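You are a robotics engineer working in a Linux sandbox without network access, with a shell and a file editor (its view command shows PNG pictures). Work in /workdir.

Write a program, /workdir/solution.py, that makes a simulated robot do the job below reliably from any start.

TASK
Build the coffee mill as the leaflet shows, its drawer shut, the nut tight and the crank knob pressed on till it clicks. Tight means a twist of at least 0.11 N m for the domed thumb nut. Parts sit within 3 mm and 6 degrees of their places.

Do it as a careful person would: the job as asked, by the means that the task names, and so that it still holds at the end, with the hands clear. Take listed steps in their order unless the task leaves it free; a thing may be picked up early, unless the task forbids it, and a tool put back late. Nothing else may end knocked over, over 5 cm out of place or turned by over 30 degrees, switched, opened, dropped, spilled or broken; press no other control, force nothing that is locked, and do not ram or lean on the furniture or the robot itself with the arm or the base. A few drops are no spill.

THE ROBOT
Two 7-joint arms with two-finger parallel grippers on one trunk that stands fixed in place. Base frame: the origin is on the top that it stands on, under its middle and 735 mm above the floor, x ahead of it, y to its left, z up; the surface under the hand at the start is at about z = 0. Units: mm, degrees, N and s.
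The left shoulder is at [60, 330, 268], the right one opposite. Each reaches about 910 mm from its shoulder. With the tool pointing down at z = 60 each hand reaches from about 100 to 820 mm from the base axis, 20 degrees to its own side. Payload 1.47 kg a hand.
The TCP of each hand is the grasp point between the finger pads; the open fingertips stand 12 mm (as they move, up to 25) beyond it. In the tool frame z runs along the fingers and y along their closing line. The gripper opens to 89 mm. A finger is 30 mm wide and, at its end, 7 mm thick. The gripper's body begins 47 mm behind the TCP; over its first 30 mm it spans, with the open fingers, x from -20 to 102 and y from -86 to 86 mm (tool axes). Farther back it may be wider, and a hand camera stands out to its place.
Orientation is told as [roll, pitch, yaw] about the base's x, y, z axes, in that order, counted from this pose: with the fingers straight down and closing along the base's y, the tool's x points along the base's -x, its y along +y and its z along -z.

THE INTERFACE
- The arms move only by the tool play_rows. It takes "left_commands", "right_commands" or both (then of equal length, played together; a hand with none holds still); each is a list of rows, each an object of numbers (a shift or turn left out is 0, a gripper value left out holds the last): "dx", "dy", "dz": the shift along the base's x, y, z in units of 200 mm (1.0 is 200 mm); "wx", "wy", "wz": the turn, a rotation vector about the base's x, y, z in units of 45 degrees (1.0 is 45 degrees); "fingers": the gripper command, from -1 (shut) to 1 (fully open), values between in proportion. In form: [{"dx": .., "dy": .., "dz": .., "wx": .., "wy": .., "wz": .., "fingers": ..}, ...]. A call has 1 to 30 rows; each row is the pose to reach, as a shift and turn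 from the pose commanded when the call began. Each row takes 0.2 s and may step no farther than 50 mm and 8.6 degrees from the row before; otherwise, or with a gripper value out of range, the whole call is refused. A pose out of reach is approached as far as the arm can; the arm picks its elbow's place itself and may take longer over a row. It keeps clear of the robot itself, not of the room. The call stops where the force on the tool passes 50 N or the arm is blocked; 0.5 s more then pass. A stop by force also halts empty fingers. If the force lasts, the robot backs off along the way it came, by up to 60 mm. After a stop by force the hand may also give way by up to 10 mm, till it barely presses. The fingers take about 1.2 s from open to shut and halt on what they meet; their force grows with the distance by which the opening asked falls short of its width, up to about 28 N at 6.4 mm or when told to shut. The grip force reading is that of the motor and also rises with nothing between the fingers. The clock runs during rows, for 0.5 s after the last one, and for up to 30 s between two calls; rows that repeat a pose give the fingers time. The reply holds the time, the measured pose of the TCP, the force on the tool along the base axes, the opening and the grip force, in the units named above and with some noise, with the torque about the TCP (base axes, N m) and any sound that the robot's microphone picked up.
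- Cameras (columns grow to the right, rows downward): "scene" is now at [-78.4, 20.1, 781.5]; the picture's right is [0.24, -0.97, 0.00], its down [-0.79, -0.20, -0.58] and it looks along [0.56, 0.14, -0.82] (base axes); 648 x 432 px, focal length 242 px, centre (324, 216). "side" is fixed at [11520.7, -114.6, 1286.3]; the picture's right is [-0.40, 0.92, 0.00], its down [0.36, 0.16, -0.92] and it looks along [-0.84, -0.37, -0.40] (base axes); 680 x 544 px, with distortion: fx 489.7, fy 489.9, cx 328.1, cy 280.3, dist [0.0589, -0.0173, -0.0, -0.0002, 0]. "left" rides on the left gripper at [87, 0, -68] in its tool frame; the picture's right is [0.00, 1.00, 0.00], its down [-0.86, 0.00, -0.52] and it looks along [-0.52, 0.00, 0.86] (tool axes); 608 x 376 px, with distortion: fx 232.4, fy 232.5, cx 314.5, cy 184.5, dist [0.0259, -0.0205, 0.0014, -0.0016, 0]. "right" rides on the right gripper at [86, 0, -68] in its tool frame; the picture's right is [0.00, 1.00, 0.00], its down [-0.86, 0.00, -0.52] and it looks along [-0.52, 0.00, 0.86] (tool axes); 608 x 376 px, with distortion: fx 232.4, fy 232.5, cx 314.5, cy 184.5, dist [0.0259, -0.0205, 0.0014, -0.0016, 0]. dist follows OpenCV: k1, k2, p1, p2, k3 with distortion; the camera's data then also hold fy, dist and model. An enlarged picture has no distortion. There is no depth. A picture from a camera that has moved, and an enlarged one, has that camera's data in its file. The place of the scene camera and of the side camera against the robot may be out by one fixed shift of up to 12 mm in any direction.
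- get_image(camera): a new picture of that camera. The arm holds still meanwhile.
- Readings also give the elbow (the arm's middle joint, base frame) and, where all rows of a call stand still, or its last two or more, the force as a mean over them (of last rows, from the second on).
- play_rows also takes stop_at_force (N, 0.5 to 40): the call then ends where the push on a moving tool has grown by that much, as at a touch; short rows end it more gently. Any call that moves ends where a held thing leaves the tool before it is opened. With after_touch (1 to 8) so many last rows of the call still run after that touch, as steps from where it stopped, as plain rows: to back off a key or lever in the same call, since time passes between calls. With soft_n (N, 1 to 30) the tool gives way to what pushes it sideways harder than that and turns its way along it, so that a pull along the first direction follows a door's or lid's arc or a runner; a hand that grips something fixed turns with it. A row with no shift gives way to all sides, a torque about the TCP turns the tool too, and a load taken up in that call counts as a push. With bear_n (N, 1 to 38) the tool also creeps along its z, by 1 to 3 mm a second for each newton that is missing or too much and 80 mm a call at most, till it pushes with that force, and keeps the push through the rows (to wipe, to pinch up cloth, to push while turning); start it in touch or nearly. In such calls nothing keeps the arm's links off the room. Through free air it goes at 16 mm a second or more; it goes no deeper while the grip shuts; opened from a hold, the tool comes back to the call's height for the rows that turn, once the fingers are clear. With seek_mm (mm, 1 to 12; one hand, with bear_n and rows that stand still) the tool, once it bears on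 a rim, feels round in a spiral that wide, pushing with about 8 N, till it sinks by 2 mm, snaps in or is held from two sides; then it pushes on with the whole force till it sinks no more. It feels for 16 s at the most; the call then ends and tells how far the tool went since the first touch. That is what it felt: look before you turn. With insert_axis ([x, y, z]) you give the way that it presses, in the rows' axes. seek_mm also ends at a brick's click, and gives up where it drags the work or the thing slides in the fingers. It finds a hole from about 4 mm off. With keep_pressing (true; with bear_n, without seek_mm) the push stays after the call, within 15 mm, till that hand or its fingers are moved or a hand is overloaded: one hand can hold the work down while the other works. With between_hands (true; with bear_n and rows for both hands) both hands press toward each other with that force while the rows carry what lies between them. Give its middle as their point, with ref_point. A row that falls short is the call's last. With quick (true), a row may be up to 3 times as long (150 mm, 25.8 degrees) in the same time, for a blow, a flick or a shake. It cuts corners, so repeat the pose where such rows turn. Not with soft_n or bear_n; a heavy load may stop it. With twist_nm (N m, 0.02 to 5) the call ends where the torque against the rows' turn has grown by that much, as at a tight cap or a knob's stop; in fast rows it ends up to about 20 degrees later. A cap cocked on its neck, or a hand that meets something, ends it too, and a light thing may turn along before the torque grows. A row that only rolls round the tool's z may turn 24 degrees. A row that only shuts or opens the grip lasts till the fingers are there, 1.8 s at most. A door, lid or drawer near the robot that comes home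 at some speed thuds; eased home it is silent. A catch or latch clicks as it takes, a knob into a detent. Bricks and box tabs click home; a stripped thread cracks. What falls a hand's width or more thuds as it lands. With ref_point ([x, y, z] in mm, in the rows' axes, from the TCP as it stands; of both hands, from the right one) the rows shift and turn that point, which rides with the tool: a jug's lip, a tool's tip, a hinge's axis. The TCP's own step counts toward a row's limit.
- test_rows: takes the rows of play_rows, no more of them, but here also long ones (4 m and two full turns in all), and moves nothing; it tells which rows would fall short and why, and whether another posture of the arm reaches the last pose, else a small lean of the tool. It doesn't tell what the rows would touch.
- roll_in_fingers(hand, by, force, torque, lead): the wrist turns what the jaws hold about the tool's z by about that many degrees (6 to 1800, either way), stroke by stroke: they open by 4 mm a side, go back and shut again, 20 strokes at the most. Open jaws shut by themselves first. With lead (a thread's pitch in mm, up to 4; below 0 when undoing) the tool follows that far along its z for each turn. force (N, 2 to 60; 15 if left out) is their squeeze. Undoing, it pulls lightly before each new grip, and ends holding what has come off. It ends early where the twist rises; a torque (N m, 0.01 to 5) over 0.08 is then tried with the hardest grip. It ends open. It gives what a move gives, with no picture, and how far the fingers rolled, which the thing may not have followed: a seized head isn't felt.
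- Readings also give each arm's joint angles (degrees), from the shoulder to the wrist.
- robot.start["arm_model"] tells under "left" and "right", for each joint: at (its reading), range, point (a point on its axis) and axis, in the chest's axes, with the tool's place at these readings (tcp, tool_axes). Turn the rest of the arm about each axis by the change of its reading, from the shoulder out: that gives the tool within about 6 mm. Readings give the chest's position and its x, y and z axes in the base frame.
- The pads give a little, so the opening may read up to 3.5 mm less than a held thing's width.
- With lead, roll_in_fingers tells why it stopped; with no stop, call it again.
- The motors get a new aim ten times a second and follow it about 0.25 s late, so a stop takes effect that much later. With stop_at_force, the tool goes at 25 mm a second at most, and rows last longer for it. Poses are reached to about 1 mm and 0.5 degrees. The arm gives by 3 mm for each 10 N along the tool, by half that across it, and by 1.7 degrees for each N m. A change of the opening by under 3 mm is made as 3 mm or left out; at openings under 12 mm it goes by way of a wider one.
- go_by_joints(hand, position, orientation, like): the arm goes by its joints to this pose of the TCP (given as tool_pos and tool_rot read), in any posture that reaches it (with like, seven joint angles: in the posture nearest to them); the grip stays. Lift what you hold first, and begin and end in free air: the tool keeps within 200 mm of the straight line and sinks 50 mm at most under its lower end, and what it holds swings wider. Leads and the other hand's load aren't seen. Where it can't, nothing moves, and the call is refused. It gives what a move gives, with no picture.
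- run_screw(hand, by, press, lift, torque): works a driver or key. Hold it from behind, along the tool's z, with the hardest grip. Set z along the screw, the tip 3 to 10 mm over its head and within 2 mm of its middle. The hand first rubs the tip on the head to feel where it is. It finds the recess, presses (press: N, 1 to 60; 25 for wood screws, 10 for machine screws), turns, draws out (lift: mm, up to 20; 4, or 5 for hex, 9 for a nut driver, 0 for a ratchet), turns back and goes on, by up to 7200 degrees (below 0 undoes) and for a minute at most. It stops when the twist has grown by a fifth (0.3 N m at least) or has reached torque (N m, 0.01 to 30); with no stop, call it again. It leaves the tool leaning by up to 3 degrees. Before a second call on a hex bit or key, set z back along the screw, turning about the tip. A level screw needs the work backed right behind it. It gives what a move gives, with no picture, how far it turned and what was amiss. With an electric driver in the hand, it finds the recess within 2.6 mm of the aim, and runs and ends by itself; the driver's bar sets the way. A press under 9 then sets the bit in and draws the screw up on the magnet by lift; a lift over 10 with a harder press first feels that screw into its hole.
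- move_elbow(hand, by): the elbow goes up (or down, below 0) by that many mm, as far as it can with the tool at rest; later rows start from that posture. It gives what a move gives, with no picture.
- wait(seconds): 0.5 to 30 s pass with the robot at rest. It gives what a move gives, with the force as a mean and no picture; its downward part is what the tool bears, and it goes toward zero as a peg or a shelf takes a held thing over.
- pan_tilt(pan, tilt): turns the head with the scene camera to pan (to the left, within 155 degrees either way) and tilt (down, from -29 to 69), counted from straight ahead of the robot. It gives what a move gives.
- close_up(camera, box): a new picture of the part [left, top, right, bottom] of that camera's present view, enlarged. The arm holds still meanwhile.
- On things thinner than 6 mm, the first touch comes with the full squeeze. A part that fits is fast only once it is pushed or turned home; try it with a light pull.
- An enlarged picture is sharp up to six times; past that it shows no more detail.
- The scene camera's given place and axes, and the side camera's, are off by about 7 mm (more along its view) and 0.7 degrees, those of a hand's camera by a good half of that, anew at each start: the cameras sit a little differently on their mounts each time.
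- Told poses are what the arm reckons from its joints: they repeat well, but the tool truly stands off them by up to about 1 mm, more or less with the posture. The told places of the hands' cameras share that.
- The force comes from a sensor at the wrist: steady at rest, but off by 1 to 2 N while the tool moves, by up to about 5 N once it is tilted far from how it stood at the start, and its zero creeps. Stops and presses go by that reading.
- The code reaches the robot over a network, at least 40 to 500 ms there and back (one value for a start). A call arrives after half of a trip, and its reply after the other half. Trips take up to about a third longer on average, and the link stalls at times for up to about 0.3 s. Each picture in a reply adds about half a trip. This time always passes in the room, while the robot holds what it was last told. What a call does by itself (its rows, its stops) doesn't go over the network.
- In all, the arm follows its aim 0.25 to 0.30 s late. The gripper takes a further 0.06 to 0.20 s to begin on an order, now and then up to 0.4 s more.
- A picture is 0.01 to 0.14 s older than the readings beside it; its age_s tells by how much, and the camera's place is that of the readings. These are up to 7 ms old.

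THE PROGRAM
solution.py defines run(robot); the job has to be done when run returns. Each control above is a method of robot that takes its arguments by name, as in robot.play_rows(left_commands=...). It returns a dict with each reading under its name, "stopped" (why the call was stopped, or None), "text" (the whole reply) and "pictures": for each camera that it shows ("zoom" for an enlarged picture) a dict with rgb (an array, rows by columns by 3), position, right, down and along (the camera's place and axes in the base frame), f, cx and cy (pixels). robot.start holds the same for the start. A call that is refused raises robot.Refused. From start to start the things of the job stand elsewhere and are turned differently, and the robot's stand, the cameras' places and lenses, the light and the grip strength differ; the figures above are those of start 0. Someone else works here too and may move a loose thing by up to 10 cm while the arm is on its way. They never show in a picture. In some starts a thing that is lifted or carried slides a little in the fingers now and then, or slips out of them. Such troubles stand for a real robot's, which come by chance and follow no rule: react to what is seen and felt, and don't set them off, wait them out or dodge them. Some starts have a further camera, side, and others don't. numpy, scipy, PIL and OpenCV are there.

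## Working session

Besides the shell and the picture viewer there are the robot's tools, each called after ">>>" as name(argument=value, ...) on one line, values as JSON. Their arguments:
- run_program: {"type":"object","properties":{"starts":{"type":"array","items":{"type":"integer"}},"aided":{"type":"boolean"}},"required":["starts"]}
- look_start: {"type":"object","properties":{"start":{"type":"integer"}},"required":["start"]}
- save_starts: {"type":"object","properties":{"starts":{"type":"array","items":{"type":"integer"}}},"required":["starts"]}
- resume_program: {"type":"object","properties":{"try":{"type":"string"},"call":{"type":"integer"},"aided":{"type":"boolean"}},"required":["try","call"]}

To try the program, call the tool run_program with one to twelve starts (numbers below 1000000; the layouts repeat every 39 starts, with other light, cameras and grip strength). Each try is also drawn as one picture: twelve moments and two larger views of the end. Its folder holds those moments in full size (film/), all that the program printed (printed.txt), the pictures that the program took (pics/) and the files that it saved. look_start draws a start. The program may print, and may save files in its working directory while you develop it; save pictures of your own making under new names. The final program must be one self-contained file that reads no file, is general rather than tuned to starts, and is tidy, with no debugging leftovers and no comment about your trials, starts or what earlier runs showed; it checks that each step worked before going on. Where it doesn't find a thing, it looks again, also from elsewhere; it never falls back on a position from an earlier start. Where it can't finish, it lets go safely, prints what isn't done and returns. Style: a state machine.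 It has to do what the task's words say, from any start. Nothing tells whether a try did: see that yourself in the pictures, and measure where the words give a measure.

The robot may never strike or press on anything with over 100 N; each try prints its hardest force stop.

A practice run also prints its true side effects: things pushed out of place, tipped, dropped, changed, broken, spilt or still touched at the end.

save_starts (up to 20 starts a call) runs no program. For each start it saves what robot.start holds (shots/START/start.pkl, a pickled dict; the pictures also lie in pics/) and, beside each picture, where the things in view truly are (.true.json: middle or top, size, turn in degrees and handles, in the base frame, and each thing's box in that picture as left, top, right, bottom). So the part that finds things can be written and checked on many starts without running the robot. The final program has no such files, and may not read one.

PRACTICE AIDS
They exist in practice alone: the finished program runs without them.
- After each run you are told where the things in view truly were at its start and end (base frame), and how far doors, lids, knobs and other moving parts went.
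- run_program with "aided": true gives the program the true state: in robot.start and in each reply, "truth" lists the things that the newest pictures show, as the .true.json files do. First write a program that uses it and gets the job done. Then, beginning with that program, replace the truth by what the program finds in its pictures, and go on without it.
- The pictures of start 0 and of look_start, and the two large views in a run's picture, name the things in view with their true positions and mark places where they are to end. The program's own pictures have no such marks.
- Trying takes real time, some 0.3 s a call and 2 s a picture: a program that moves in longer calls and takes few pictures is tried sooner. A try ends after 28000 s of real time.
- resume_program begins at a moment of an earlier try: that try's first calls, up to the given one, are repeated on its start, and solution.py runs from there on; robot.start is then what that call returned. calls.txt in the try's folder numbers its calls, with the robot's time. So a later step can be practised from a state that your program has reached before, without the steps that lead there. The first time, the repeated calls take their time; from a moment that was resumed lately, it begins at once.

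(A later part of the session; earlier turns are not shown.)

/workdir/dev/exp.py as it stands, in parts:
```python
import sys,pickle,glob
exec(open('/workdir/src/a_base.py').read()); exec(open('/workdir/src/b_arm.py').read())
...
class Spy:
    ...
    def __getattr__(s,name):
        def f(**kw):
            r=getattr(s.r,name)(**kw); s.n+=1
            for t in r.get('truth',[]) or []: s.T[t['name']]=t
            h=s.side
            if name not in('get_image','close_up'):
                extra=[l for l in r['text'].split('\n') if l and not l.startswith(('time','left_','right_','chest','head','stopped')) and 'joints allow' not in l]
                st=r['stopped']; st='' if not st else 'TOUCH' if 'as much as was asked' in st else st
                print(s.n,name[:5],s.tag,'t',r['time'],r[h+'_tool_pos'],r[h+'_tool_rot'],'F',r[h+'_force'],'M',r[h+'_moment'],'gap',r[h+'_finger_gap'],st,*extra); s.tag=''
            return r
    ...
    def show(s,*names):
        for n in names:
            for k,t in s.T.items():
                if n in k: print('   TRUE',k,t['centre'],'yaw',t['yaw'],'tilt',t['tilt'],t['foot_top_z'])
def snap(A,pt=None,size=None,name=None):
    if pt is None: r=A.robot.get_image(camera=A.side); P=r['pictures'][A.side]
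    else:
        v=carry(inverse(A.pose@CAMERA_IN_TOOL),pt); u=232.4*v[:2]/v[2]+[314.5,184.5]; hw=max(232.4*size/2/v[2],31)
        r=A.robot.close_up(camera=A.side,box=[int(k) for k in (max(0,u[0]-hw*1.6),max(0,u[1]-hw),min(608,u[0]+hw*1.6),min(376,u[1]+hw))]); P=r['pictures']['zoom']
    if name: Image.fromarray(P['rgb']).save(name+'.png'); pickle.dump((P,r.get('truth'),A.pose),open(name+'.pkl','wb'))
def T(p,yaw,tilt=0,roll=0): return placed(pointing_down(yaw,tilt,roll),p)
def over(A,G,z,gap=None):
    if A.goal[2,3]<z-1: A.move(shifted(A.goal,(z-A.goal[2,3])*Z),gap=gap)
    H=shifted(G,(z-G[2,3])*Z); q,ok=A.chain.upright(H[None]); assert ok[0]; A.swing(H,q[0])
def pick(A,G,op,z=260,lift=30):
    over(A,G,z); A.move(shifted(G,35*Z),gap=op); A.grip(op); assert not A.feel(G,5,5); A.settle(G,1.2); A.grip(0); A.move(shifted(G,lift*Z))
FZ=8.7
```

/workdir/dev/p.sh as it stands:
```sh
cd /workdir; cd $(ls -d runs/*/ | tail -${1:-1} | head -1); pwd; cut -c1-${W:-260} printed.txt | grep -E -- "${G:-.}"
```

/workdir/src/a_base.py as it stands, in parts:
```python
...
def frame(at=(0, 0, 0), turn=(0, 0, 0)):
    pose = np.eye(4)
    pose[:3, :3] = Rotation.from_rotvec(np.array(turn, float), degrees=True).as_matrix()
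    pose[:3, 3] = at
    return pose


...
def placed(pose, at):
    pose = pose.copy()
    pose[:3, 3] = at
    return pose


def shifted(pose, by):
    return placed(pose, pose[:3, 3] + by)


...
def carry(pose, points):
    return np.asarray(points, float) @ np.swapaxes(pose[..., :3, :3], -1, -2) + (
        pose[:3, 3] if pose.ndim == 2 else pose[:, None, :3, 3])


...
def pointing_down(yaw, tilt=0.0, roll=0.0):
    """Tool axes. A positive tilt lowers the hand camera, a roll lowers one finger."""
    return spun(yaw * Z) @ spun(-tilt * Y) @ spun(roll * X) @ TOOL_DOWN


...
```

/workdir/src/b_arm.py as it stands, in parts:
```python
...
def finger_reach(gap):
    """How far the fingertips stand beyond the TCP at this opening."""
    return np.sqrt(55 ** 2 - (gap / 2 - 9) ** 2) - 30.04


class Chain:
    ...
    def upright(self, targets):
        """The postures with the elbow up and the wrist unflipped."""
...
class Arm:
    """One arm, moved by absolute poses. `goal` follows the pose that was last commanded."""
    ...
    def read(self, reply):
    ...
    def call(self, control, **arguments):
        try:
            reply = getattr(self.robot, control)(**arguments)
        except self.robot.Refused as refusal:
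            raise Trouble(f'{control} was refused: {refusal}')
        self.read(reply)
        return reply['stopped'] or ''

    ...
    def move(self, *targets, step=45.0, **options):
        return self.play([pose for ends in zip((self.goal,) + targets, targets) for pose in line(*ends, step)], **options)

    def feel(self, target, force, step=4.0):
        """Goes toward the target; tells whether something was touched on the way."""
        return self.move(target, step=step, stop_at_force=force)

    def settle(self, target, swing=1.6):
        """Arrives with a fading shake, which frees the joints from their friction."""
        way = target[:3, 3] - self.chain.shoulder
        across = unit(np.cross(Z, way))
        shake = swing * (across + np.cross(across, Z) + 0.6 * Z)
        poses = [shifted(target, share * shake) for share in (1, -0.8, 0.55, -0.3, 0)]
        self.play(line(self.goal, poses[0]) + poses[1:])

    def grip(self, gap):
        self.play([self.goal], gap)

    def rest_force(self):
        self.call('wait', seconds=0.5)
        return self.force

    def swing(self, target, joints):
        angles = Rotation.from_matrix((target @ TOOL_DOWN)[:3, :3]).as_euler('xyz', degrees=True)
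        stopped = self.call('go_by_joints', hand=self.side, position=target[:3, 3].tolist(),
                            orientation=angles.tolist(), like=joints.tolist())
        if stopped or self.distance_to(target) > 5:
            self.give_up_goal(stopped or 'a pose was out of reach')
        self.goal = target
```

```bash
cd /workdir; cat > solution.py <<'EOF'
exec(open('/workdir/dev/exp.py').read())
def run(robot):
    S=Spy(robot); A=Arm(S,'left'); C=np.array([555.5,152.1,FZ])
    print('--- hopper')
    H0=np.array([385.4,106.8,FZ]); R=pointing_down(180,0,-6); print('z',R[:3,2])
    side=np.sign(-R[1,2])
    G=placed(R,H0+[0,side*42,35])@frame([0,0,-finger_reach(6)])
    pick(A,G,28,280,30); A.rest_force(); snap(A,name='hop_held'); S.show('hopper')
    P=shifted(G,C-H0+98*Z); A.move(shifted(G,200*Z),shifted(P,102*Z)); A.move(shifted(P,20*Z)); A.settle(A.goal); snap(A,name='hop_over'); S.show('hopper'); S.tag='down'
    A.feel(shifted(P,-4*Z),4,2); A.rest_force(); snap(A,name='hop_down'); S.show('hopper','spindle'); A.grip(28); A.move(shifted(P,100*Z)); snap(A,C+120*Z,130,'hop_done'); S.show('hopper','spindle','case')
    print('--- lid')
    L0=np.array([244.5,120.5,FZ]); G=T(L0+(16+finger_reach(26))*Z,140); pick(A,G,50,300,30); snap(A,name='lid_held'); S.show('lid')
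    P=T(C+(136.5+16+finger_reach(26))*Z,140); A.move(placed(G,[244.5,120.5,P[2,3]+70]),shifted(P,70*Z)); snap(A,name='lid_over'); S.show('lid'); A.settle(shifted(P,38*Z)); S.tag='down'
    A.feel(shifted(P,-4*Z),4,2); A.rest_force(); snap(A,name='lid_down'); S.show('lid','spindle'); A.grip(45); A.move(shifted(P,80*Z)); snap(A,C+160*Z,130,'lid_done'); S.show('lid','hopper','spindle','case')
    print('--- ring')
    R0=np.array([183.1,217.9,FZ]); G=T(R0+6.5*Z,140,25)@frame([-8,0,-(finger_reach(34)-3)]); pick(A,G,55,300,30); snap(A,name='ring_held'); S.show('setting')
    P=shifted(G,C-R0+160.5*Z); A.move(shifted(G,210*Z),shifted(P,45*Z)); snap(A,name='ring_over'); S.show('setting'); A.settle(shifted(P,30*Z)); S.tag='down'
    A.feel(shifted(P,-4*Z),4,2); A.rest_force(); snap(A,name='ring_down'); S.show('setting','spindle'); A.grip(50); A.move(shifted(P,60*Z)); snap(A,C+170*Z,70,'ring_done'); S.show('setting','lid','hopper','spindle','case')
    print('--- crank')
    K0=frame([257.6,309.9,FZ],139.1*Z); g=T([0,0,6.5],0,22)@frame([-8,0,-(finger_reach(22)-3)]); G=K0@g; print(A.chain.upright(G[None]))
    pick(A,G,45,300,30); snap(A,name='crank_held'); S.show('crank')
    P=frame(C+168.7*Z,180*Z)@g; over(A,P,P[2,3]+60); snap(A,name='crank_over'); S.show('crank'); A.settle(shifted(P,22*Z)); S.tag='down'
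    A.feel(shifted(P,-4*Z),4,2); A.rest_force(); snap(A,name='crank_down'); S.show('crank','spindle'); A.grip(45); A.move(shifted(P,60*Z)); snap(A,C+175*Z,90,'crank_done'); S.show('crank','setting','lid','hopper','spindle','case')
EOF
```

```text
(no output)
```

>>> resume_program(try="017_start0", call=111, aided=true)

```text
start 0: the program ran to its end; ended at 346 s after 74 calls; force stops 1, the hardest at 71 N; side effects: none; picture: runs/018_start0/film.png
truly, at the start (base frame, mm): grounds drawer middle [578.0, 355.0, 34.0], turned -90.0 degrees; mill spindle middle [715.0, 108.0, 73.0], turned 180.0 degrees; cone burr middle [745.0, 62.0, 22.0], turned -176.0 degrees; ring burr middle [863.0, 302.0, 24.0], turned -93.0 degrees; bean hopper middle [385.0, 108.0, 31.0], turned 180.0 degrees; copper hopper lid middle [244.0, 122.0, 21.0], turned -94.0 degrees; setting ring middle [183.0, 219.0, 13.0], turned 13.0 degrees; mill crank middle [228.0, 336.0, 22.0], turned 139.0 degrees; domed thumb nut middle [657.0, 290.0, 19.0], turned 46.0 degrees; wooden crank knob middle [484.0, 296.0, 21.0], turned -92.0 degrees; coffee mill leaflet middle [555.0, -63.0, 142.0], turned 180.0 degrees; inlaid mill case middle [555.0, 152.0, 58.0], turned 180.0 degrees; coffee mill board middle [555.0, 108.0, 14.0], turned 180.0 degrees
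truly, at the end (base frame, mm): mill spindle middle [555.0, 153.0, 134.0], turned 175.0 degrees; ring burr middle [865.0, 301.0, 24.0], turned -105.0 degrees; bean hopper middle [555.0, 153.0, 129.0], turned 180.0 degrees; copper hopper lid middle [555.0, 153.0, 157.0], turned -97.0 degrees; setting ring middle [555.0, 153.0, 173.0], turned 14.0 degrees; mill crank middle [514.0, 156.0, 186.0], turned 175.0 degrees; wooden crank knob middle [484.0, 296.0, 21.0], turned -92.0 degrees; inlaid mill case middle [555.0, 152.0, 58.0], turned -180.0 degrees; coffee mill board middle [555.0, 108.0, 14.0], turned -180.0 degrees; coffee mill leaflet middle [555.0, -63.0, 142.0], turned 180.0 degrees
dest at 71 N
62 play_  t 326.6 [258.2, 309.5, 38.2] [0.0, -22.0, 139.0] F [-0.2, -0.9, 0.0] M [0.09, -0.03, -0.02] gap 21.8  stops so far: 1, the hardest at 71 N
63 play_  t 327.7 [257.9, 309.9, 68.5] [0.0, -22.0, 139.0] F [-0.1, -0.6, -0.5] M [0.06, -0.04, -0.01] gap 21.8  stops so far: 1, the hardest at 71 N
   TRUE wooden crank knob [484.0, 296.0, 21.0] yaw -92.0 tilt 77 [4.0, 38.0]
   TRUE mill crank [228.0, 337.0, 52.0] yaw 139.0 tilt 0 [39.0, 66.0]
65 play_  t 330.6 [257.8, 309.1, 267.0] [0.0, -22.0, 139.0] F [-0.1, -0.7, -0.9] M [0.07, -0.04, -0.03] gap 21.8  stops so far: 1, the hardest at 71 N
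66 go_by  t 333.1 [556.5, 152.0, 267.3] [0.2, -22.0, 179.9] F [-0.1, -0.2, -0.7] M [0.02, -0.04, 0.0] gap 21.8  stops so far: 1, the hardest at 71 N
   TRUE wooden crank knob [484.0, 296.0, 21.0] yaw -92.0 tilt 77 [4.0, 38.0]
   TRUE mill crank [516.0, 152.0, 251.0] yaw 180.0 tilt 0 [238.0, 264.0]
68 play_  t 335.8 [556.4, 151.9, 229.1] [0.2, -22.0, 179.9] F [-0.3, -0.6, -0.7] M [0.07, -0.08, -0.02] gap 21.8  stops so far: 1, the hardest at 71 N
69 play_ down t 339.5 [557.2, 152.2, 207.4] [0.2, -22.1, 179.9] F [-0.5, -0.3, 0.7] M [0.08, -0.07, -0.01] gap 21.8 TOUCH stops so far: 1, the hardest at 71 N
70 wait  t 341.0 [556.2, 152.1, 207.0] [0.2, -22.0, 179.9] F [0.1, -0.3, 0.5] M [0.07, -0.08, -0.02] gap 21.8  stops so far: 1, the hardest at 71 N
   TRUE wooden crank knob [484.0, 296.0, 21.0] yaw -92.0 tilt 77 [4.0, 38.0]
   TRUE mill crank [516.0, 152.0, 191.0] yaw 180.0 tilt 0 [178.0, 204.0]
   TRUE mill spindle [555.0, 152.0, 134.0] yaw 173.0 tilt 0 [71.0, 196.0]
72 play_  t 343.4 [556.3, 152.1, 207.0] [0.2, -22.0, 179.9] F [-0.2, -0.4, 0.2] M [0.06, -0.04, -0.01] gap 44.5  stops so far: 1, the hardest at 71 N
73 play_  t 344.8 [556.4, 152.4, 266.1] [0.1, -22.0, 179.9] F [-0.1, -0.5, -0.4] M [0.08, 0.0, -0.02] gap 44.5  stops so far: 1, the hardest at 71 N
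   TRUE wooden crank knob [484.0, 296.0, 21.0] yaw -92.0 tilt 77 [4.0, 38.0]
   TRUE mill crank [514.0, 156.0, 186.0] yaw 175.0 tilt 10 [164.0, 208.0]
   TRUE setting ring [555.0, 153.0, 173.0] yaw 14.0 tilt 0 [169.0, 178.0]
   TRUE copper hopper lid [555.0, 153.0, 157.0] yaw -97.0 tilt 0 [145.0, 169.0]
   TRUE bean hopper [555.0, 153.0, 129.0] yaw 180.0 tilt 0 [107.0, 151.0]
   TRUE copper hopper lid [555.0, 153.0, 157.0] yaw -97.0 tilt 0 [145.0, 169.0]
   TRUE mill spindle [555.0, 153.0, 134.0] yaw 175.0 tilt 1 [71.0, 196.0]
   TRUE inlaid mill case [555.0, 152.0, 58.0] yaw -180.0 tilt 0 [9.0, 107.0]
```

```bash
cd /workdir; G='TRUE|---|TOUCH|insert|push|down|Error|wait|click|sound|left the|^z' bash dev/p.sh
```

```text
/workdir/runs/018_start0
--- hopper
z [ 0.    0.1  -0.99]
8 wait  t 230.6 [385.5, 62.2, 98.2] [-5.9, 0.1, 179.8] F [0.4, -0.5, -0.9] M [0.01, 0.06, 0.0] gap 5.5  stops so far: 1, the hardest at 71 N
   TRUE bean hopper [385.0, 108.0, 64.0] yaw 180.0 tilt 4 [38.0, 89.0]
   TRUE copper hopper lid [244.0, 122.0, 21.0] yaw -94.0 tilt 0 [9.0, 33.0]
   TRUE bean hopper [555.0, 154.0, 151.0] yaw 180.0 tilt 4 [126.0, 177.0]
   TRUE copper hopper lid [244.0, 122.0, 21.0] yaw -94.0 tilt 0 [9.0, 33.0]
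14 play_ down t 241.6 [556.0, 106.9, 164.8] [-6.1, 0.0, 180.0] F [0.0, -0.7, 0.5] M [0.03, 0.03, -0.01] gap 5.5 TOUCH stops so far: 1, the hardest at 71 N
15 wait  t 243.0 [555.9, 106.9, 164.8] [-6.1, 0.0, 180.0] F [0.2, -0.6, 0.4] M [0.02, 0.03, 0.01] gap 5.5  stops so far: 1, the hardest at 71 N
   TRUE bean hopper [556.0, 153.0, 131.0] yaw 180.0 tilt 4 [105.0, 157.0]
   TRUE copper hopper lid [244.0, 122.0, 21.0] yaw -94.0 tilt 0 [9.0, 33.0]
   TRUE mill spindle [555.0, 153.0, 133.0] yaw 172.0 tilt 0 [71.0, 196.0]
   TRUE bean hopper [555.0, 154.0, 129.0] yaw 180.0 tilt 0 [107.0, 151.0]
   TRUE copper hopper lid [244.0, 122.0, 21.0] yaw -94.0 tilt 0 [9.0, 33.0]
   TRUE mill spindle [555.0, 153.0, 133.0] yaw 172.0 tilt 0 [71.0, 196.0]
   TRUE inlaid mill case [555.0, 152.0, 58.0] yaw -180.0 tilt 0 [9.0, 107.0]
--- lid
   TRUE copper hopper lid [244.0, 121.0, 51.0] yaw -94.0 tilt 0 [39.0, 63.0]
   TRUE copper hopper lid [555.0, 153.0, 228.0] yaw -97.0 tilt 0 [215.0, 240.0]
32 play_ down t 273.8 [556.4, 152.1, 185.8] [0.1, 0.0, 140.1] F [-0.2, -0.1, 0.8] M [0.06, 0.0, 0.0] gap 25.4 TOUCH stops so far: 1, the hardest at 71 N
33 wait  t 275.2 [556.4, 152.0, 185.8] [0.1, 0.0, 140.1] F [0.0, 0.1, 0.3] M [0.04, -0.02, 0.01] gap 25.4  stops so far: 1, the hardest at 71 N
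   TRUE copper hopper lid [555.0, 153.0, 157.0] yaw -97.0 tilt 0 [145.0, 169.0]
   TRUE mill spindle [555.0, 153.0, 133.0] yaw 172.0 tilt 0 [71.0, 196.0]
   TRUE copper hopper lid [555.0, 153.0, 157.0] yaw -97.0 tilt 0 [145.0, 169.0]
   TRUE bean hopper [555.0, 153.0, 129.0] yaw 180.0 tilt 0 [107.0, 151.0]
   TRUE copper hopper lid [555.0, 153.0, 157.0] yaw -97.0 tilt 0 [145.0, 169.0]
   TRUE mill spindle [555.0, 153.0, 133.0] yaw 172.0 tilt 0 [71.0, 196.0]
   TRUE inlaid mill case [555.0, 152.0, 58.0] yaw -180.0 tilt 0 [9.0, 107.0]
--- ring
   TRUE setting ring [183.0, 218.0, 44.0] yaw 14.0 tilt 0 [39.0, 48.0]
   TRUE setting ring [555.0, 153.0, 219.0] yaw 14.0 tilt 0 [215.0, 223.0]
50 play_ down t 306.2 [556.3, 151.1, 198.1] [-0.1, -25.0, 140.0] F [-0.2, -0.8, 0.5] M [0.11, -0.03, -0.04] gap 33.5 TOUCH stops so far: 1, the hardest at 71 N
51 wait  t 307.8 [556.3, 151.1, 198.1] [0.0, -25.0, 140.0] F [-0.4, -0.9, 0.3] M [0.1, -0.05, -0.05] gap 33.5  stops so far: 1, the hardest at 71 N
   TRUE setting ring [554.0, 153.0, 173.0] yaw 14.0 tilt 0 [169.0, 178.0]
   TRUE mill spindle [555.0, 153.0, 133.0] yaw 172.0 tilt 0 [71.0, 196.0]
   TRUE setting ring [554.0, 153.0, 173.0] yaw 14.0 tilt 0 [169.0, 178.0]
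   TRUE copper hopper lid [555.0, 153.0, 157.0] yaw -97.0 tilt 0 [145.0, 169.0]
   TRUE bean hopper [555.0, 153.0, 129.0] yaw 180.0 tilt 0 [107.0, 151.0]
   TRUE copper hopper lid [555.0, 153.0, 157.0] yaw -97.0 tilt 0 [145.0, 169.0]
   TRUE mill spindle [555.0, 153.0, 133.0] yaw 172.0 tilt 0 [71.0, 196.0]
   TRUE inlaid mill case [555.0, 152.0, 58.0] yaw -180.0 tilt 0 [9.0, 107.0]
--- crank
   TRUE wooden crank knob [484.0, 296.0, 21.0] yaw -92.0 tilt 77 [4.0, 38.0]
   TRUE mill crank [228.0, 337.0, 52.0] yaw 139.0 tilt 0 [39.0, 66.0]
   TRUE wooden crank knob [484.0, 296.0, 21.0] yaw -92.0 tilt 77 [4.0, 38.0]
   TRUE mill crank [516.0, 152.0, 251.0] yaw 180.0 tilt 0 [238.0, 264.0]
69 play_ down t 339.5 [557.2, 152.2, 207.4] [0.2, -22.1, 179.9] F [-0.5, -0.3, 0.7] M [0.08, -0.07, -0.01] gap 21.8 TOUCH stops so far: 1, the hardest at 71 N
70 wait  t 341.0 [556.2, 152.1, 207.0] [0.2, -22.0, 179.9] F [0.1, -0.3, 0.5] M [0.07, -0.08, -0.02] gap 21.8  stops so far: 1, the hardest at 71 N
   TRUE wooden crank knob [484.0, 296.0, 21.0] yaw -92.0 tilt 77 [4.0, 38.0]
   TRUE mill crank [516.0, 152.0, 191.0] yaw 180.0 tilt 0 [178.0, 204.0]
   TRUE mill spindle [555.0, 152.0, 134.0] yaw 173.0 tilt 0 [71.0, 196.0]
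   TRUE wooden crank knob [484.0, 296.0, 21.0] yaw -92.0 tilt 77 [4.0, 38.0]
   TRUE mill crank [514.0, 156.0, 186.0] yaw 175.0 tilt 10 [164.0, 208.0]
   TRUE setting ring [555.0, 153.0, 173.0] yaw 14.0 tilt 0 [169.0, 178.0]
   TRUE copper hopper lid [555.0, 153.0, 157.0] yaw -97.0 tilt 0 [145.0, 169.0]
   TRUE bean hopper [555.0, 153.0, 129.0] yaw 180.0 tilt 0 [107.0, 151.0]
   TRUE copper hopper lid [555.0, 153.0, 157.0] yaw -97.0 tilt 0 [145.0, 169.0]
   TRUE mill spindle [555.0, 153.0, 134.0] yaw 175.0 tilt 1 [71.0, 196.0]
   TRUE inlaid mill case [555.0, 152.0, 58.0] yaw -180.0 tilt 0 [9.0, 107.0]
```

```bash
cd /workdir; tail -1 runs/018_start0/calls.txt; cp solution.py dev/e018.py; cat > solution.py <<'EOF'
exec(open('/workdir/dev/exp.py').read())
def run(robot):
    S=Spy(robot); A=Arm(S,'left'); C=np.array([555.5,152.1,FZ])
    print('--- nut')
    N0=np.array([657.6,288.5,FZ]); G=T(N0+(4+finger_reach(22))*Z,180); pick(A,G,45,300,30); snap(A,carry(A.pose,[0,0,25]),70,'nut_held'); S.show('nut')
    P=shifted(G,C-N0+187*Z); A.move(shifted(G,220*Z),shifted(P,25*Z)); snap(A,C+190*Z,90,'nut_over'); S.show('nut','spindle','crank'); A.settle(shifted(P,4*Z)); S.tag='down'
    A.feel(shifted(P,-12*Z),3,2); A.rest_force(); snap(A,C+190*Z,90,'nut_down'); S.show('nut','spindle','crank')
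    for k in range(3):
        S.tag='roll'; A.call('roll_in_fingers',hand='left',by=1800,force=15,torque=0.15,lead=1); A.goal=A.pose
        snap(A,C+190*Z,160,'nut_roll%d'%k); S.show('nut','spindle','crank','case')
    A.move(shifted(A.goal,60*Z)); snap(A,C+175*Z,160,'nut_done'); S.show('nut','crank','spindle','case')
EOF
```

```text
185 345.2 s close_up
```

>>> resume_program(try="018_start0", call=185, aided=true)

```text
start 0: the program crashed; ended at 364 s after 10 calls; force stops 0; side effects: none; picture: runs/019_start0/film.png
truly, at the start (base frame, mm): grounds drawer middle [578.0, 355.0, 34.0], turned -90.0 degrees; mill spindle middle [715.0, 108.0, 73.0], turned 180.0 degrees; cone burr middle [745.0, 62.0, 22.0], turned -176.0 degrees; ring burr middle [863.0, 302.0, 24.0], turned -93.0 degrees; bean hopper middle [385.0, 108.0, 31.0], turned 180.0 degrees; copper hopper lid middle [244.0, 122.0, 21.0], turned -94.0 degrees; setting ring middle [183.0, 219.0, 13.0], turned 13.0 degrees; mill crank middle [228.0, 336.0, 22.0], turned 139.0 degrees; domed thumb nut middle [657.0, 290.0, 19.0], turned 46.0 degrees; wooden crank knob middle [484.0, 296.0, 21.0], turned -92.0 degrees; coffee mill leaflet middle [555.0, -63.0, 142.0], turned 180.0 degrees; inlaid mill case middle [555.0, 152.0, 58.0], turned 180.0 degrees; coffee mill board middle [555.0, 108.0, 14.0], turned 180.0 degrees
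truly, at the end (base frame, mm): grounds drawer middle [555.0, 171.0, 44.0], turned -180.0 degrees; mill spindle middle [554.0, 153.0, 134.0], turned 178.0 degrees; cone burr middle [555.0, 152.0, 103.0], turned 170.0 degrees; ring burr middle [865.0, 301.0, 24.0], turned -105.0 degrees; bean hopper middle [555.0, 154.0, 129.0], turned 180.0 degrees; copper hopper lid middle [554.0, 153.0, 157.0], turned -93.0 degrees; setting ring middle [554.0, 152.0, 173.0], turned 15.0 degrees; mill crank middle [514.0, 153.0, 186.0], turned 179.0 degrees; domed thumb nut middle [824.0, 382.0, 19.0], turned 42.0 degrees; wooden crank knob middle [484.0, 296.0, 21.0], turned -92.0 degrees; inlaid mill case middle [555.0, 152.0, 58.0], turned -180.0 degrees; coffee mill board middle [555.0, 108.0, 14.0], turned -180.0 degrees; coffee mill leaflet middle [555.0, -63.0, 142.0], turned 180.0 degrees
--- nut
1 play_  t 348.2 [556.4, 152.1, 299.9] [0.1, -21.9, 179.9] F [-0.1, -0.5, -0.4] M [0.07, -0.01, -0.02] gap 44.5  stops so far: 1, the hardest at 71 N
2 go_by  t 349.8 [658.2, 288.3, 300.2] [0.1, 0.0, 179.9] F [0.1, -0.1, 0.2] M [0.03, 0.01, 0.01] gap 44.5  stops so far: 1, the hardest at 71 N
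3 play_  t 352.3 [658.0, 288.9, 72.6] [0.0, 0.1, 179.9] F [-0.1, -0.3, -0.1] M [0.04, -0.01, 0.0] gap 44.5  stops so far: 1, the hardest at 71 N
4 play_  t 353.4 [658.1, 288.8, 73.0] [0.0, 0.1, 179.9] F [0.1, -0.4, 0.0] M [0.05, 0.0, 0.0] gap 44.5  stops so far: 1, the hardest at 71 N
5 play_  t 355.8 [658.1, 288.2, 37.7] [0.0, 0.1, 179.9] F [0.3, -0.4, 0.5] M [0.05, 0.03, 0.0] gap 44.5  stops so far: 1, the hardest at 71 N
6 play_  t 357.7 [657.9, 288.2, 37.6] [0.0, 0.1, 179.9] F [0.0, -0.4, 0.2] M [0.06, -0.01, 0.0] gap 44.5  stops so far: 1, the hardest at 71 N
7 play_  t 359.4 [657.9, 288.4, 37.8] [0.0, 0.1, 179.9] F [0.0, -0.1, 0.4] M [0.06, -0.01, 0.0] gap 22.6  stops so far: 1, the hardest at 71 N
8 play_  t 360.7 [657.4, 288.1, 67.4] [0.0, 0.1, 179.8] F [0.0, -0.4, -0.1] M [0.05, 0.0, -0.01] gap 22.6  stops so far: 1, the hardest at 71 N
   TRUE domed thumb nut [657.0, 288.0, 49.0] yaw 47.0 tilt 0 [39.0, 59.0]
10 play_  t 364.1 [562.5, 161.5, 249.8] [-0.1, 0.2, 179.9] F [0.1, -0.1, 0.3] M [0.02, 0.01, 0.0] gap 0.0 stopped in row 9 (left hand): the held thing left the tool; the commanded pose is now the measured one heard: thud, thud stops so far: 1, the hardest at 71 N
Traceback (most recent call last):
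  File "solution.py", line 6, in run
    P=shifted(G,C-N0+187*Z); A.move(shifted(G,220*Z),shifted(P,25*Z)); snap(A,C+190*Z,90,'nut_over'); S.show('nut','spindle','crank'); A.settle(shifted(P,4*Z)); S.tag='down'
                             ~~~~~~^^^^^^^^^^^^^^^^^^^^^^^^^^^^^^^^^^
  File "<string>", line 129, in move
  File "<string>", line 118, in play
  File "<string>", line 101, in give_up_goal
<run_path>.Slipped: stopped in row 9 (left hand): the held thing left the tool; the commanded pose is now the measured one
```

```bash
cd /workdir; W=600 G='TRUE|---|TOUCH|insert|push|down|Error|wait|click|sound|left the|roll' bash dev/p.sh | grep -v 'TRUE wooden'
```

```text
/workdir/runs/019_start0
--- nut
   TRUE domed thumb nut [657.0, 288.0, 49.0] yaw 47.0 tilt 0 [39.0, 59.0]
10 play_  t 364.1 [562.5, 161.5, 249.8] [-0.1, 0.2, 179.9] F [0.1, -0.1, 0.3] M [0.02, 0.01, 0.0] gap 0.0 stopped in row 9 (left hand): the held thing left the tool; the commanded pose is now the measured one heard: thud, thud stops so far: 1, the hardest at 71 N
    P=shifted(G,C-N0+187*Z); A.move(shifted(G,220*Z),shifted(P,25*Z)); snap(A,C+190*Z,90,'nut_over'); S.show('nut','spindle','crank'); A.settle(shifted(P,4*Z)); S.tag='down'
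<run_path>.Slipped: stopped in row 9 (left hand): the held thing left the tool; the commanded pose is now the measured one
```

>>> resume_program(try="018_start0", call=185, aided=true)

```text
start 0: the program ran to its end; ended at 561 s after 23 calls; force stops 0; side effects: none; picture: runs/020_start0/film.png
truly, at the start (base frame, mm): grounds drawer middle [578.0, 355.0, 34.0], turned -90.0 degrees; mill spindle middle [715.0, 108.0, 73.0], turned 180.0 degrees; cone burr middle [745.0, 62.0, 22.0], turned -176.0 degrees; ring burr middle [863.0, 302.0, 24.0], turned -93.0 degrees; bean hopper middle [385.0, 108.0, 31.0], turned 180.0 degrees; copper hopper lid middle [244.0, 122.0, 21.0], turned -94.0 degrees; setting ring middle [183.0, 219.0, 13.0], turned 13.0 degrees; mill crank middle [228.0, 336.0, 22.0], turned 139.0 degrees; domed thumb nut middle [657.0, 290.0, 19.0], turned 46.0 degrees; wooden crank knob middle [484.0, 296.0, 21.0], turned -92.0 degrees; coffee mill leaflet middle [555.0, -63.0, 142.0], turned 180.0 degrees; inlaid mill case middle [555.0, 152.0, 58.0], turned 180.0 degrees; coffee mill board middle [555.0, 108.0, 14.0], turned 180.0 degrees
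truly, at the end (base frame, mm): grounds drawer middle [555.0, 171.0, 44.0], turned 180.0 degrees; mill spindle middle [555.0, 153.0, 134.0], turned 11.0 degrees; ring burr middle [865.0, 301.0, 24.0], turned -105.0 degrees; bean hopper middle [555.0, 153.0, 129.0], turned 180.0 degrees; copper hopper lid middle [555.0, 153.0, 157.0], turned -95.0 degrees; setting ring middle [555.0, 153.0, 173.0], turned -1.0 degrees; mill crank middle [595.0, 161.0, 187.0], turned 11.0 degrees; domed thumb nut middle [556.0, 152.0, 200.0], turned 48.0 degrees; wooden crank knob middle [484.0, 296.0, 21.0], turned -92.0 degrees; inlaid mill case middle [555.0, 152.0, 58.0], turned 180.0 degrees; coffee mill board middle [555.0, 108.0, 14.0], turned 180.0 degrees; coffee mill leaflet middle [555.0, -63.0, 142.0], turned 180.0 degrees
1 N
   TRUE domed thumb nut [555.0, 153.0, 202.0] yaw 47.0 tilt 0 [192.0, 212.0]
   TRUE mill spindle [555.0, 153.0, 134.0] yaw 178.0 tilt 0 [71.0, 196.0]
   TRUE mill crank [515.0, 154.0, 187.0] yaw 178.0 tilt 9 [166.0, 207.0]
   TRUE wooden crank knob [484.0, 296.0, 21.0] yaw -92.0 tilt 77 [4.0, 38.0]
16 roll_ roll t 436.3 [556.0, 151.5, 218.4] [0.0, 0.1, -0.9] F [-0.1, -0.2, 0.1] M [0.02, -0.01, 0.0] gap 34.7  stops so far: 1, the hardest at 71 N fingers rolled: 1080.0 strokes: 7
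   TRUE domed thumb nut [556.0, 152.0, 201.0] yaw 47.0 tilt 0 [191.0, 211.0]
   TRUE mill spindle [556.0, 152.0, 134.0] yaw 13.0 tilt 0 [71.0, 196.0]
   TRUE mill crank [595.0, 161.0, 187.0] yaw 13.0 tilt 9 [166.0, 207.0]
   TRUE wooden crank knob [484.0, 296.0, 21.0] yaw -92.0 tilt 77 [4.0, 38.0]
   TRUE inlaid mill case [555.0, 152.0, 58.0] yaw 180.0 tilt 0 [9.0, 107.0]
18 roll_ roll t 496.8 [555.7, 153.4, 218.1] [0.5, 0.3, -1.4] F [-0.1, -0.2, 0.2] M [0.0, -0.02, 0.0] gap 34.7  stops so far: 1, the hardest at 71 N fingers rolled: 900.0 strokes: 6
   TRUE domed thumb nut [556.0, 154.0, 201.0] yaw -133.0 tilt 1 [191.0, 211.0]
   TRUE mill spindle [555.0, 154.0, 134.0] yaw 78.0 tilt 1 [71.0, 196.0]
   TRUE mill crank [564.0, 193.0, 186.0] yaw 78.0 tilt 10 [165.0, 208.0]
   TRUE wooden crank knob [484.0, 296.0, 21.0] yaw -92.0 tilt 77 [4.0, 38.0]
   TRUE inlaid mill case [555.0, 152.0, 58.0] yaw 180.0 tilt 0 [9.0, 107.0]
20 roll_ roll t 558.0 [555.7, 151.9, 217.5] [0.5, 0.1, -1.9] F [-0.1, 0.0, -0.1] M [-0.01, -0.02, 0.0] gap 34.7  stops so far: 1, the hardest at 71 N fingers rolled: 900.0 strokes: 6
   TRUE domed thumb nut [556.0, 152.0, 200.0] yaw 48.0 tilt 1 [190.0, 211.0]
   TRUE mill spindle [555.0, 153.0, 134.0] yaw 11.0 tilt 1 [71.0, 196.0]
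   TRUE mill crank [595.0, 161.0, 187.0] yaw 11.0 tilt 10 [166.0, 208.0]
   TRUE wooden crank knob [484.0, 296.0, 21.0] yaw -92.0 tilt 77 [4.0, 38.0]
   TRUE inlaid mill case [555.0, 152.0, 58.0] yaw 180.0 tilt 0 [9.0, 107.0]
22 play_  t 560.2 [555.7, 152.3, 277.5] [0.5, 0.1, -1.9] F [0.2, 0.0, 0.2] M [-0.02, 0.03, 0.0] gap 34.7  stops so far: 1, the hardest at 71 N
   TRUE domed thumb nut [556.0, 152.0, 200.0] yaw 48.0 tilt 1 [190.0, 211.0]
   TRUE mill crank [595.0, 161.0, 187.0] yaw 11.0 tilt 10 [166.0, 208.0]
   TRUE wooden crank knob [484.0, 296.0, 21.0] yaw -92.0 tilt 77 [4.0, 38.0]
   TRUE mill spindle [555.0, 153.0, 134.0] yaw 11.0 tilt 1 [71.0, 196.0]
   TRUE inlaid mill case [555.0, 152.0, 58.0] yaw 180.0 tilt 0 [9.0, 107.0]
```

```bash
cd /workdir; W=600 G='TRUE|---|TOUCH|insert|push|down|Error|wait|click|sound|left the|roll' bash dev/p.sh | grep -v 'TRUE wooden'
```

```text
/workdir/runs/020_start0
--- nut
   TRUE domed thumb nut [657.0, 288.0, 49.0] yaw 46.0 tilt 0 [39.0, 59.0]
   TRUE domed thumb nut [555.0, 152.0, 231.0] yaw 46.0 tilt 0 [221.0, 241.0]
   TRUE mill spindle [554.0, 153.0, 134.0] yaw 178.0 tilt 1 [71.0, 196.0]
   TRUE mill crank [514.0, 153.0, 186.0] yaw 179.0 tilt 10 [165.0, 208.0]
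13 play_ down t 370.6 [555.4, 152.3, 220.0] [0.0, 0.0, -179.9] F [-0.4, -0.2, 0.6] M [0.05, -0.02, -0.01] gap 22.6 TOUCH stops so far: 1, the hardest at 71 N
14 wait  t 372.1 [555.4, 152.3, 220.0] [0.0, 0.0, -179.9] F [-0.4, -0.1, 0.6] M [0.02, -0.01, -0.01] gap 22.6  stops so far: 1, the hardest at 71 N
   TRUE domed thumb nut [555.0, 153.0, 202.0] yaw 47.0 tilt 0 [192.0, 212.0]
   TRUE mill spindle [555.0, 153.0, 134.0] yaw 178.0 tilt 0 [71.0, 196.0]
   TRUE mill crank [515.0, 154.0, 187.0] yaw 178.0 tilt 9 [166.0, 207.0]
16 roll_ roll t 436.3 [556.0, 151.5, 218.4] [0.0, 0.1, -0.9] F [-0.1, -0.2, 0.1] M [0.02, -0.01, 0.0] gap 34.7  stops so far: 1, the hardest at 71 N fingers rolled: 1080.0 strokes: 7
   TRUE domed thumb nut [556.0, 152.0, 201.0] yaw 47.0 tilt 0 [191.0, 211.0]
   TRUE mill spindle [556.0, 152.0, 134.0] yaw 13.0 tilt 0 [71.0, 196.0]
   TRUE mill crank [595.0, 161.0, 187.0] yaw 13.0 tilt 9 [166.0, 207.0]
   TRUE inlaid mill case [555.0, 152.0, 58.0] yaw 180.0 tilt 0 [9.0, 107.0]
18 roll_ roll t 496.8 [555.7, 153.4, 218.1] [0.5, 0.3, -1.4] F [-0.1, -0.2, 0.2] M [0.0, -0.02, 0.0] gap 34.7  stops so far: 1, the hardest at 71 N fingers rolled: 900.0 strokes: 6
   TRUE domed thumb nut [556.0, 154.0, 201.0] yaw -133.0 tilt 1 [191.0, 211.0]
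   TRUE mill spindle [555.0, 154.0, 134.0] yaw 78.0 tilt 1 [71.0, 196.0]
   TRUE mill crank [564.0, 193.0, 186.0] yaw 78.0 tilt 10 [165.0, 208.0]
   TRUE inlaid mill case [555.0, 152.0, 58.0] yaw 180.0 tilt 0 [9.0, 107.0]
20 roll_ roll t 558.0 [555.7, 151.9, 217.5] [0.5, 0.1, -1.9] F [-0.1, 0.0, -0.1] M [-0.01, -0.02, 0.0] gap 34.7  stops so far: 1, the hardest at 71 N fingers rolled: 900.0 strokes: 6
   TRUE domed thumb nut [556.0, 152.0, 200.0] yaw 48.0 tilt 1 [190.0, 211.0]
   TRUE mill spindle [555.0, 153.0, 134.0] yaw 11.0 tilt 1 [71.0, 196.0]
   TRUE mill crank [595.0, 161.0, 187.0] yaw 11.0 tilt 10 [166.0, 208.0]
   TRUE inlaid mill case [555.0, 152.0, 58.0] yaw 180.0 tilt 0 [9.0, 107.0]
   TRUE domed thumb nut [556.0, 152.0, 200.0] yaw 48.0 tilt 1 [190.0, 211.0]
   TRUE mill crank [595.0, 161.0, 187.0] yaw 11.0 tilt 10 [166.0, 208.0]
   TRUE mill spindle [555.0, 153.0, 134.0] yaw 11.0 tilt 1 [71.0, 196.0]
   TRUE inlaid mill case [555.0, 152.0, 58.0] yaw 180.0 tilt 0 [9.0, 107.0]
```

```bash
cd /workdir; sed -n 195,202p runs/020_start0/calls.txt; cp solution.py dev/e020.py; python - <<'EOF'
s=open('/workdir/dev/exp.py').read()
s=s.replace("import sys,pickle,glob","import sys,pickle,glob,time; T0=time.time()")
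s=s.replace("'joints allow' not in l]","'joints allow' not in l and 'stops so far' not in l]").replace("print(s.n,name[:5],","h=kw.get('hand') or ('right' if 'right_commands' in kw else 'left'); print(s.n,'%.0fs'%(time.time()-T0),h[0],name[:5],")
s=s.replace("if n in k: print","if n in k.split()[-1] or n==k: print")
open('/workdir/dev/exp.py','w').write(s)
EOF
cat > solution.py <<'EOF'
exec(open('/workdir/dev/exp.py').read())
def run(robot):
    S=Spy(robot); A=Arm(S,'left'); B=Arm(S,'right'); C=np.array([555.5,152.1,FZ])
    H=T(C+[-80,0,169],0,62)@frame([0,0,-8]); H0=H@frame([0,0,-70])
    q,ok=B.chain.upright(np.array([H,H0,shifted(H0,120*Z)])); print(q,ok)
    B.move(shifted(B.goal,[0,0,70])); B.swing(shifted(H0,120*Z),q[2]); B.move(H0,gap=60); snap(B,name='holder_near'); assert not B.feel(H,4,5); B.grip(25); snap(B,name='holder_in')
    for k in range(4):
        S.tag='roll'; A.call('roll_in_fingers',hand='left',by=1800,force=15,torque=0.2,lead=1); A.goal=A.pose; print(A.text)
        snap(B,name='nut_roll%d'%k); S.show('nut','spindle','crank','case')
        if 'twist' in A.text or 'torque' in A.text: break
    A.move(shifted(A.goal,60*Z)); B.grip(50); B.move(H0); snap(A,C+175*Z,160,'nut_done'); S.show('nut','crank','spindle','case')
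EOF
```

```text
195 364.9 s play_rows
196 365.3 s close_up
197 368.3 s play_rows
198 370.6 s play_rows
199 372.1 s wait
200 372.5 s close_up
201 436.3 s roll_in_fingers
202 436.8 s close_up
```

>>> resume_program(try="020_start0", call=200, aided=true)

```text
start 0: the program ran to its end; ended at 553 s after 17 calls; force stops 0; side effects: none; picture: runs/021_start0/film.png
truly, at the start (base frame, mm): grounds drawer middle [578.0, 355.0, 34.0], turned -90.0 degrees; mill spindle middle [715.0, 108.0, 73.0], turned 180.0 degrees; cone burr middle [745.0, 62.0, 22.0], turned -176.0 degrees; ring burr middle [863.0, 302.0, 24.0], turned -93.0 degrees; bean hopper middle [385.0, 108.0, 31.0], turned 180.0 degrees; copper hopper lid middle [244.0, 122.0, 21.0], turned -94.0 degrees; setting ring middle [183.0, 219.0, 13.0], turned 13.0 degrees; mill crank middle [228.0, 336.0, 22.0], turned 139.0 degrees; domed thumb nut middle [657.0, 290.0, 19.0], turned 46.0 degrees; wooden crank knob middle [484.0, 296.0, 21.0], turned -92.0 degrees; coffee mill leaflet middle [555.0, -63.0, 142.0], turned 180.0 degrees; inlaid mill case middle [555.0, 152.0, 58.0], turned 180.0 degrees; coffee mill board middle [555.0, 108.0, 14.0], turned 180.0 degrees
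truly, at the end (base frame, mm): grounds drawer middle [555.0, 171.0, 44.0], turned -180.0 degrees; mill spindle middle [555.0, 153.0, 134.0], turned 172.0 degrees; ring burr middle [865.0, 301.0, 24.0], turned -105.0 degrees; bean hopper middle [555.0, 153.0, 129.0], turned 180.0 degrees; copper hopper lid middle [555.0, 153.0, 157.0], turned -94.0 degrees; setting ring middle [554.0, 153.0, 173.0], turned 14.0 degrees; mill crank middle [515.0, 153.0, 190.0], turned 180.0 degrees; domed thumb nut middle [553.0, 153.0, 196.0], turned -28.0 degrees; wooden crank knob middle [484.0, 296.0, 21.0], turned -92.0 degrees; inlaid mill case middle [555.0, 152.0, 58.0], turned -180.0 degrees; coffee mill board middle [555.0, 108.0, 14.0], turned 180.0 degrees; coffee mill leaflet middle [555.0, -63.0, 142.0], turned 180.0 degrees
 0.0, 0.0], [0.0, 1.0, 0.0], [0.0, 0.0, 1.0]]
head pan, tilt: [13.9, 54.7]
stops so far: 1, the hardest at 71 N
fingers rolled: 900.0
strokes: 6
   TRUE domed thumb nut [554.0, 152.0, 196.0] yaw -115.0 tilt 0 [186.0, 207.0]
   TRUE mill spindle [554.0, 153.0, 134.0] yaw 172.0 tilt 0 [71.0, 196.0]
   TRUE mill crank [515.0, 153.0, 190.0] yaw 178.0 tilt 2 [174.0, 205.0]
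   TRUE inlaid mill case [555.0, 152.0, 58.0] yaw -180.0 tilt 0 [9.0, 107.0]
12 534s l roll_ roll t 547.0 [554.3, 152.8, 212.9] [-0.6, 0.5, 128.2] F [0.0, -0.1, 0.1] M [0.0, 0.01, 0.0] gap 33.9 the twist at the wrist rose to the torque asked for fingers rolled: 247.0 strokes: 4
time: 547.0
left_tool_pos: [554.3, 152.8, 212.9]
left_tool_rot: [-0.6, 0.5, 128.2]
left_force: [0.0, -0.1, 0.1]
left_mean force: [0.06, -0.05, 0.09]
left_moment: [0.0, 0.01, 0.0]
left_finger_gap: 33.9
left_grasp_force: 0.2
left_joint angles: [8.6, 10.9, 12.1, 106.5, -2.9, 62.2, -30.0]
left_elbow: [162.8, 303.1, 546.1]
right_tool_pos: [468.6, 151.9, 181.4]
right_tool_rot: [0.1, -61.9, 0.0]
right_force: [0.0, -0.2, 0.3]
right_mean force: [-0.01, -0.08, 0.32]
right_moment: [-0.15, 0.05, 0.1]
right_finger_gap: 25.0
right_grasp_force: 0.0
right_joint angles: [63.5, 23.9, -0.4, 109.4, -84.9, 52.0, -55.2]
right_elbow: [134.8, -180.9, 514.9]
chest position: [-0.0, 0.1, 268.0]
chest axes: [[1.0, 0.0, 0.0], [0.0, 1.0, 0.0], [0.0, 0.0, 1.0]]
head pan, tilt: [13.9, 54.7]
stops so far: 1, the hardest at 71 N
fingers rolled: 247.0
strokes: 4
stopped: the twist at the wrist rose to the torque asked for
   TRUE domed thumb nut [553.0, 153.0, 196.0] yaw -28.0 tilt 1 [186.0, 206.0]
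   TRUE mill spindle [555.0, 153.0, 134.0] yaw 172.0 tilt 1 [71.0, 196.0]
   TRUE mill crank [515.0, 153.0, 190.0] yaw 180.0 tilt 1 [176.0, 204.0]
   TRUE inlaid mill case [555.0, 152.0, 58.0] yaw -180.0 tilt 0 [9.0, 107.0]
14 537s l play_  t 549.1 [553.4, 152.1, 272.1] [-0.6, 0.5, 128.2] F [0.2, -0.1, -0.4] M [0.0, 0.03, 0.01] gap 33.9 
15 538s r play_  t 550.8 [468.6, 151.9, 181.4] [0.1, -61.9, 0.0] F [0.0, 0.0, 0.4] M [-0.16, 0.05, 0.08] gap 49.9 
16 540s r play_  t 552.3 [406.6, 151.6, 214.0] [0.1, -61.9, 0.0] F [0.1, 0.1, 0.0] M [-0.15, 0.0, 0.07] gap 49.9 
   TRUE domed thumb nut [553.0, 153.0, 196.0] yaw -28.0 tilt 1 [186.0, 206.0]
   TRUE mill crank [515.0, 153.0, 190.0] yaw 180.0 tilt 1 [176.0, 204.0]
   TRUE mill spindle [555.0, 153.0, 134.0] yaw 172.0 tilt 1 [71.0, 196.0]
   TRUE inlaid mill case [555.0, 152.0, 58.0] yaw -180.0 tilt 0 [9.0, 107.0]
```

```bash
cd /workdir; W=400 bash dev/p.sh | grep -vE '^(left_|right_|chest|head|time)'
```

```text
/workdir/runs/021_start0
[[ 63.32  24.04   0.   109.28 -84.96  52.37 -55.18]
 [ 70.5   16.75   0.   114.34 -79.11  57.95 -56.96]
 [ 71.25   7.6    0.   108.67 -70.54  62.47 -73.28]] [ True  True  True]
1 40s r play_  t 374.8 [400.3, -329.7, 448.7] [0.0, 0.1, 0.0] F [0.0, -0.3, 0.5] M [0.04, 0.0, 0.0] gap 88.9 
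2 50s r go_by  t 378.1 [406.6, 152.6, 333.9] [-0.5, -61.9, 0.5] F [0.2, -0.7, 0.5] M [-0.1, 0.07, 0.17] gap 88.9 
3 55s r play_  t 379.7 [407.2, 152.3, 214.6] [0.2, -62.0, -0.2] F [0.2, -0.5, 0.1] M [-0.11, 0.02, 0.15] gap 60.1 
5 70s r play_  t 384.4 [469.0, 151.8, 181.3] [0.1, -61.9, 0.0] F [0.2, -0.7, 0.5] M [-0.11, 0.07, 0.17] gap 60.1 
6 76s r play_  t 386.1 [468.6, 151.9, 181.5] [0.1, -61.9, 0.0] F [0.1, -0.4, 0.6] M [-0.11, 0.07, 0.15] gap 25.0 
8 273s l roll_ roll t 449.4 [555.0, 152.6, 215.9] [0.1, -0.4, -0.5] F [-0.2, -0.1, 0.2] M [0.0, -0.03, 0.0] gap 34.3  fingers rolled: 1080.0 strokes: 7
stops so far: 1, the hardest at 71 N
fingers rolled: 1080.0
strokes: 7
   TRUE domed thumb nut [555.0, 153.0, 199.0] yaw 57.0 tilt 0 [189.0, 209.0]
   TRUE mill spindle [555.0, 153.0, 133.0] yaw 177.0 tilt 0 [71.0, 196.0]
   TRUE mill crank [516.0, 154.0, 187.0] yaw 179.0 tilt 8 [167.0, 207.0]
   TRUE inlaid mill case [555.0, 152.0, 58.0] yaw -180.0 tilt 0 [9.0, 107.0]
10 437s l roll_ roll t 510.6 [554.9, 151.8, 212.9] [-0.2, -0.8, -1.4] F [0.0, -0.2, 0.3] M [0.01, 0.0, -0.01] gap 33.9  fingers rolled: 900.0 strokes: 6
stops so far: 1, the hardest at 71 N
fingers rolled: 900.0
strokes: 6
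   TRUE domed thumb nut [554.0, 152.0, 196.0] yaw -115.0 tilt 0 [186.0, 207.0]
   TRUE mill spindle [554.0, 153.0, 134.0] yaw 172.0 tilt 0 [71.0, 196.0]
   TRUE mill crank [515.0, 153.0, 190.0] yaw 178.0 tilt 2 [174.0, 205.0]
   TRUE inlaid mill case [555.0, 152.0, 58.0] yaw -180.0 tilt 0 [9.0, 107.0]
12 534s l roll_ roll t 547.0 [554.3, 152.8, 212.9] [-0.6, 0.5, 128.2] F [0.0, -0.1, 0.1] M [0.0, 0.01, 0.0] gap 33.9 the twist at the wrist rose to the torque asked for fingers rolled: 247.0 strokes: 4
stops so far: 1, the hardest at 71 N
fingers rolled: 247.0
strokes: 4
stopped: the twist at the wrist rose to the torque asked for
   TRUE domed thumb nut [553.0, 153.0, 196.0] yaw -28.0 tilt 1 [186.0, 206.0]
   TRUE mill spindle [555.0, 153.0, 134.0] yaw 172.0 tilt 1 [71.0, 196.0]
   TRUE mill crank [515.0, 153.0, 190.0] yaw 180.0 tilt 1 [176.0, 204.0]
   TRUE inlaid mill case [555.0, 152.0, 58.0] yaw -180.0 tilt 0 [9.0, 107.0]
14 537s l play_  t 549.1 [553.4, 152.1, 272.1] [-0.6, 0.5, 128.2] F [0.2, -0.1, -0.4] M [0.0, 0.03, 0.01] gap 33.9 
15 538s r play_  t 550.8 [468.6, 151.9, 181.4] [0.1, -61.9, 0.0] F [0.0, 0.0, 0.4] M [-0.16, 0.05, 0.08] gap 49.9 
16 540s r play_  t 552.3 [406.6, 151.6, 214.0] [0.1, -61.9, 0.0] F [0.1, 0.1, 0.0] M [-0.15, 0.0, 0.07] gap 49.9 
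   TRUE domed thumb nut [553.0, 153.0, 196.0] yaw -28.0 tilt 1 [186.0, 206.0]
   TRUE mill crank [515.0, 153.0, 190.0] yaw 180.0 tilt 1 [176.0, 204.0]
   TRUE mill spindle [555.0, 153.0, 134.0] yaw 172.0 tilt 1 [71.0, 196.0]
   TRUE inlaid mill case [555.0, 152.0, 58.0] yaw -180.0 tilt 0 [9.0, 107.0]
```

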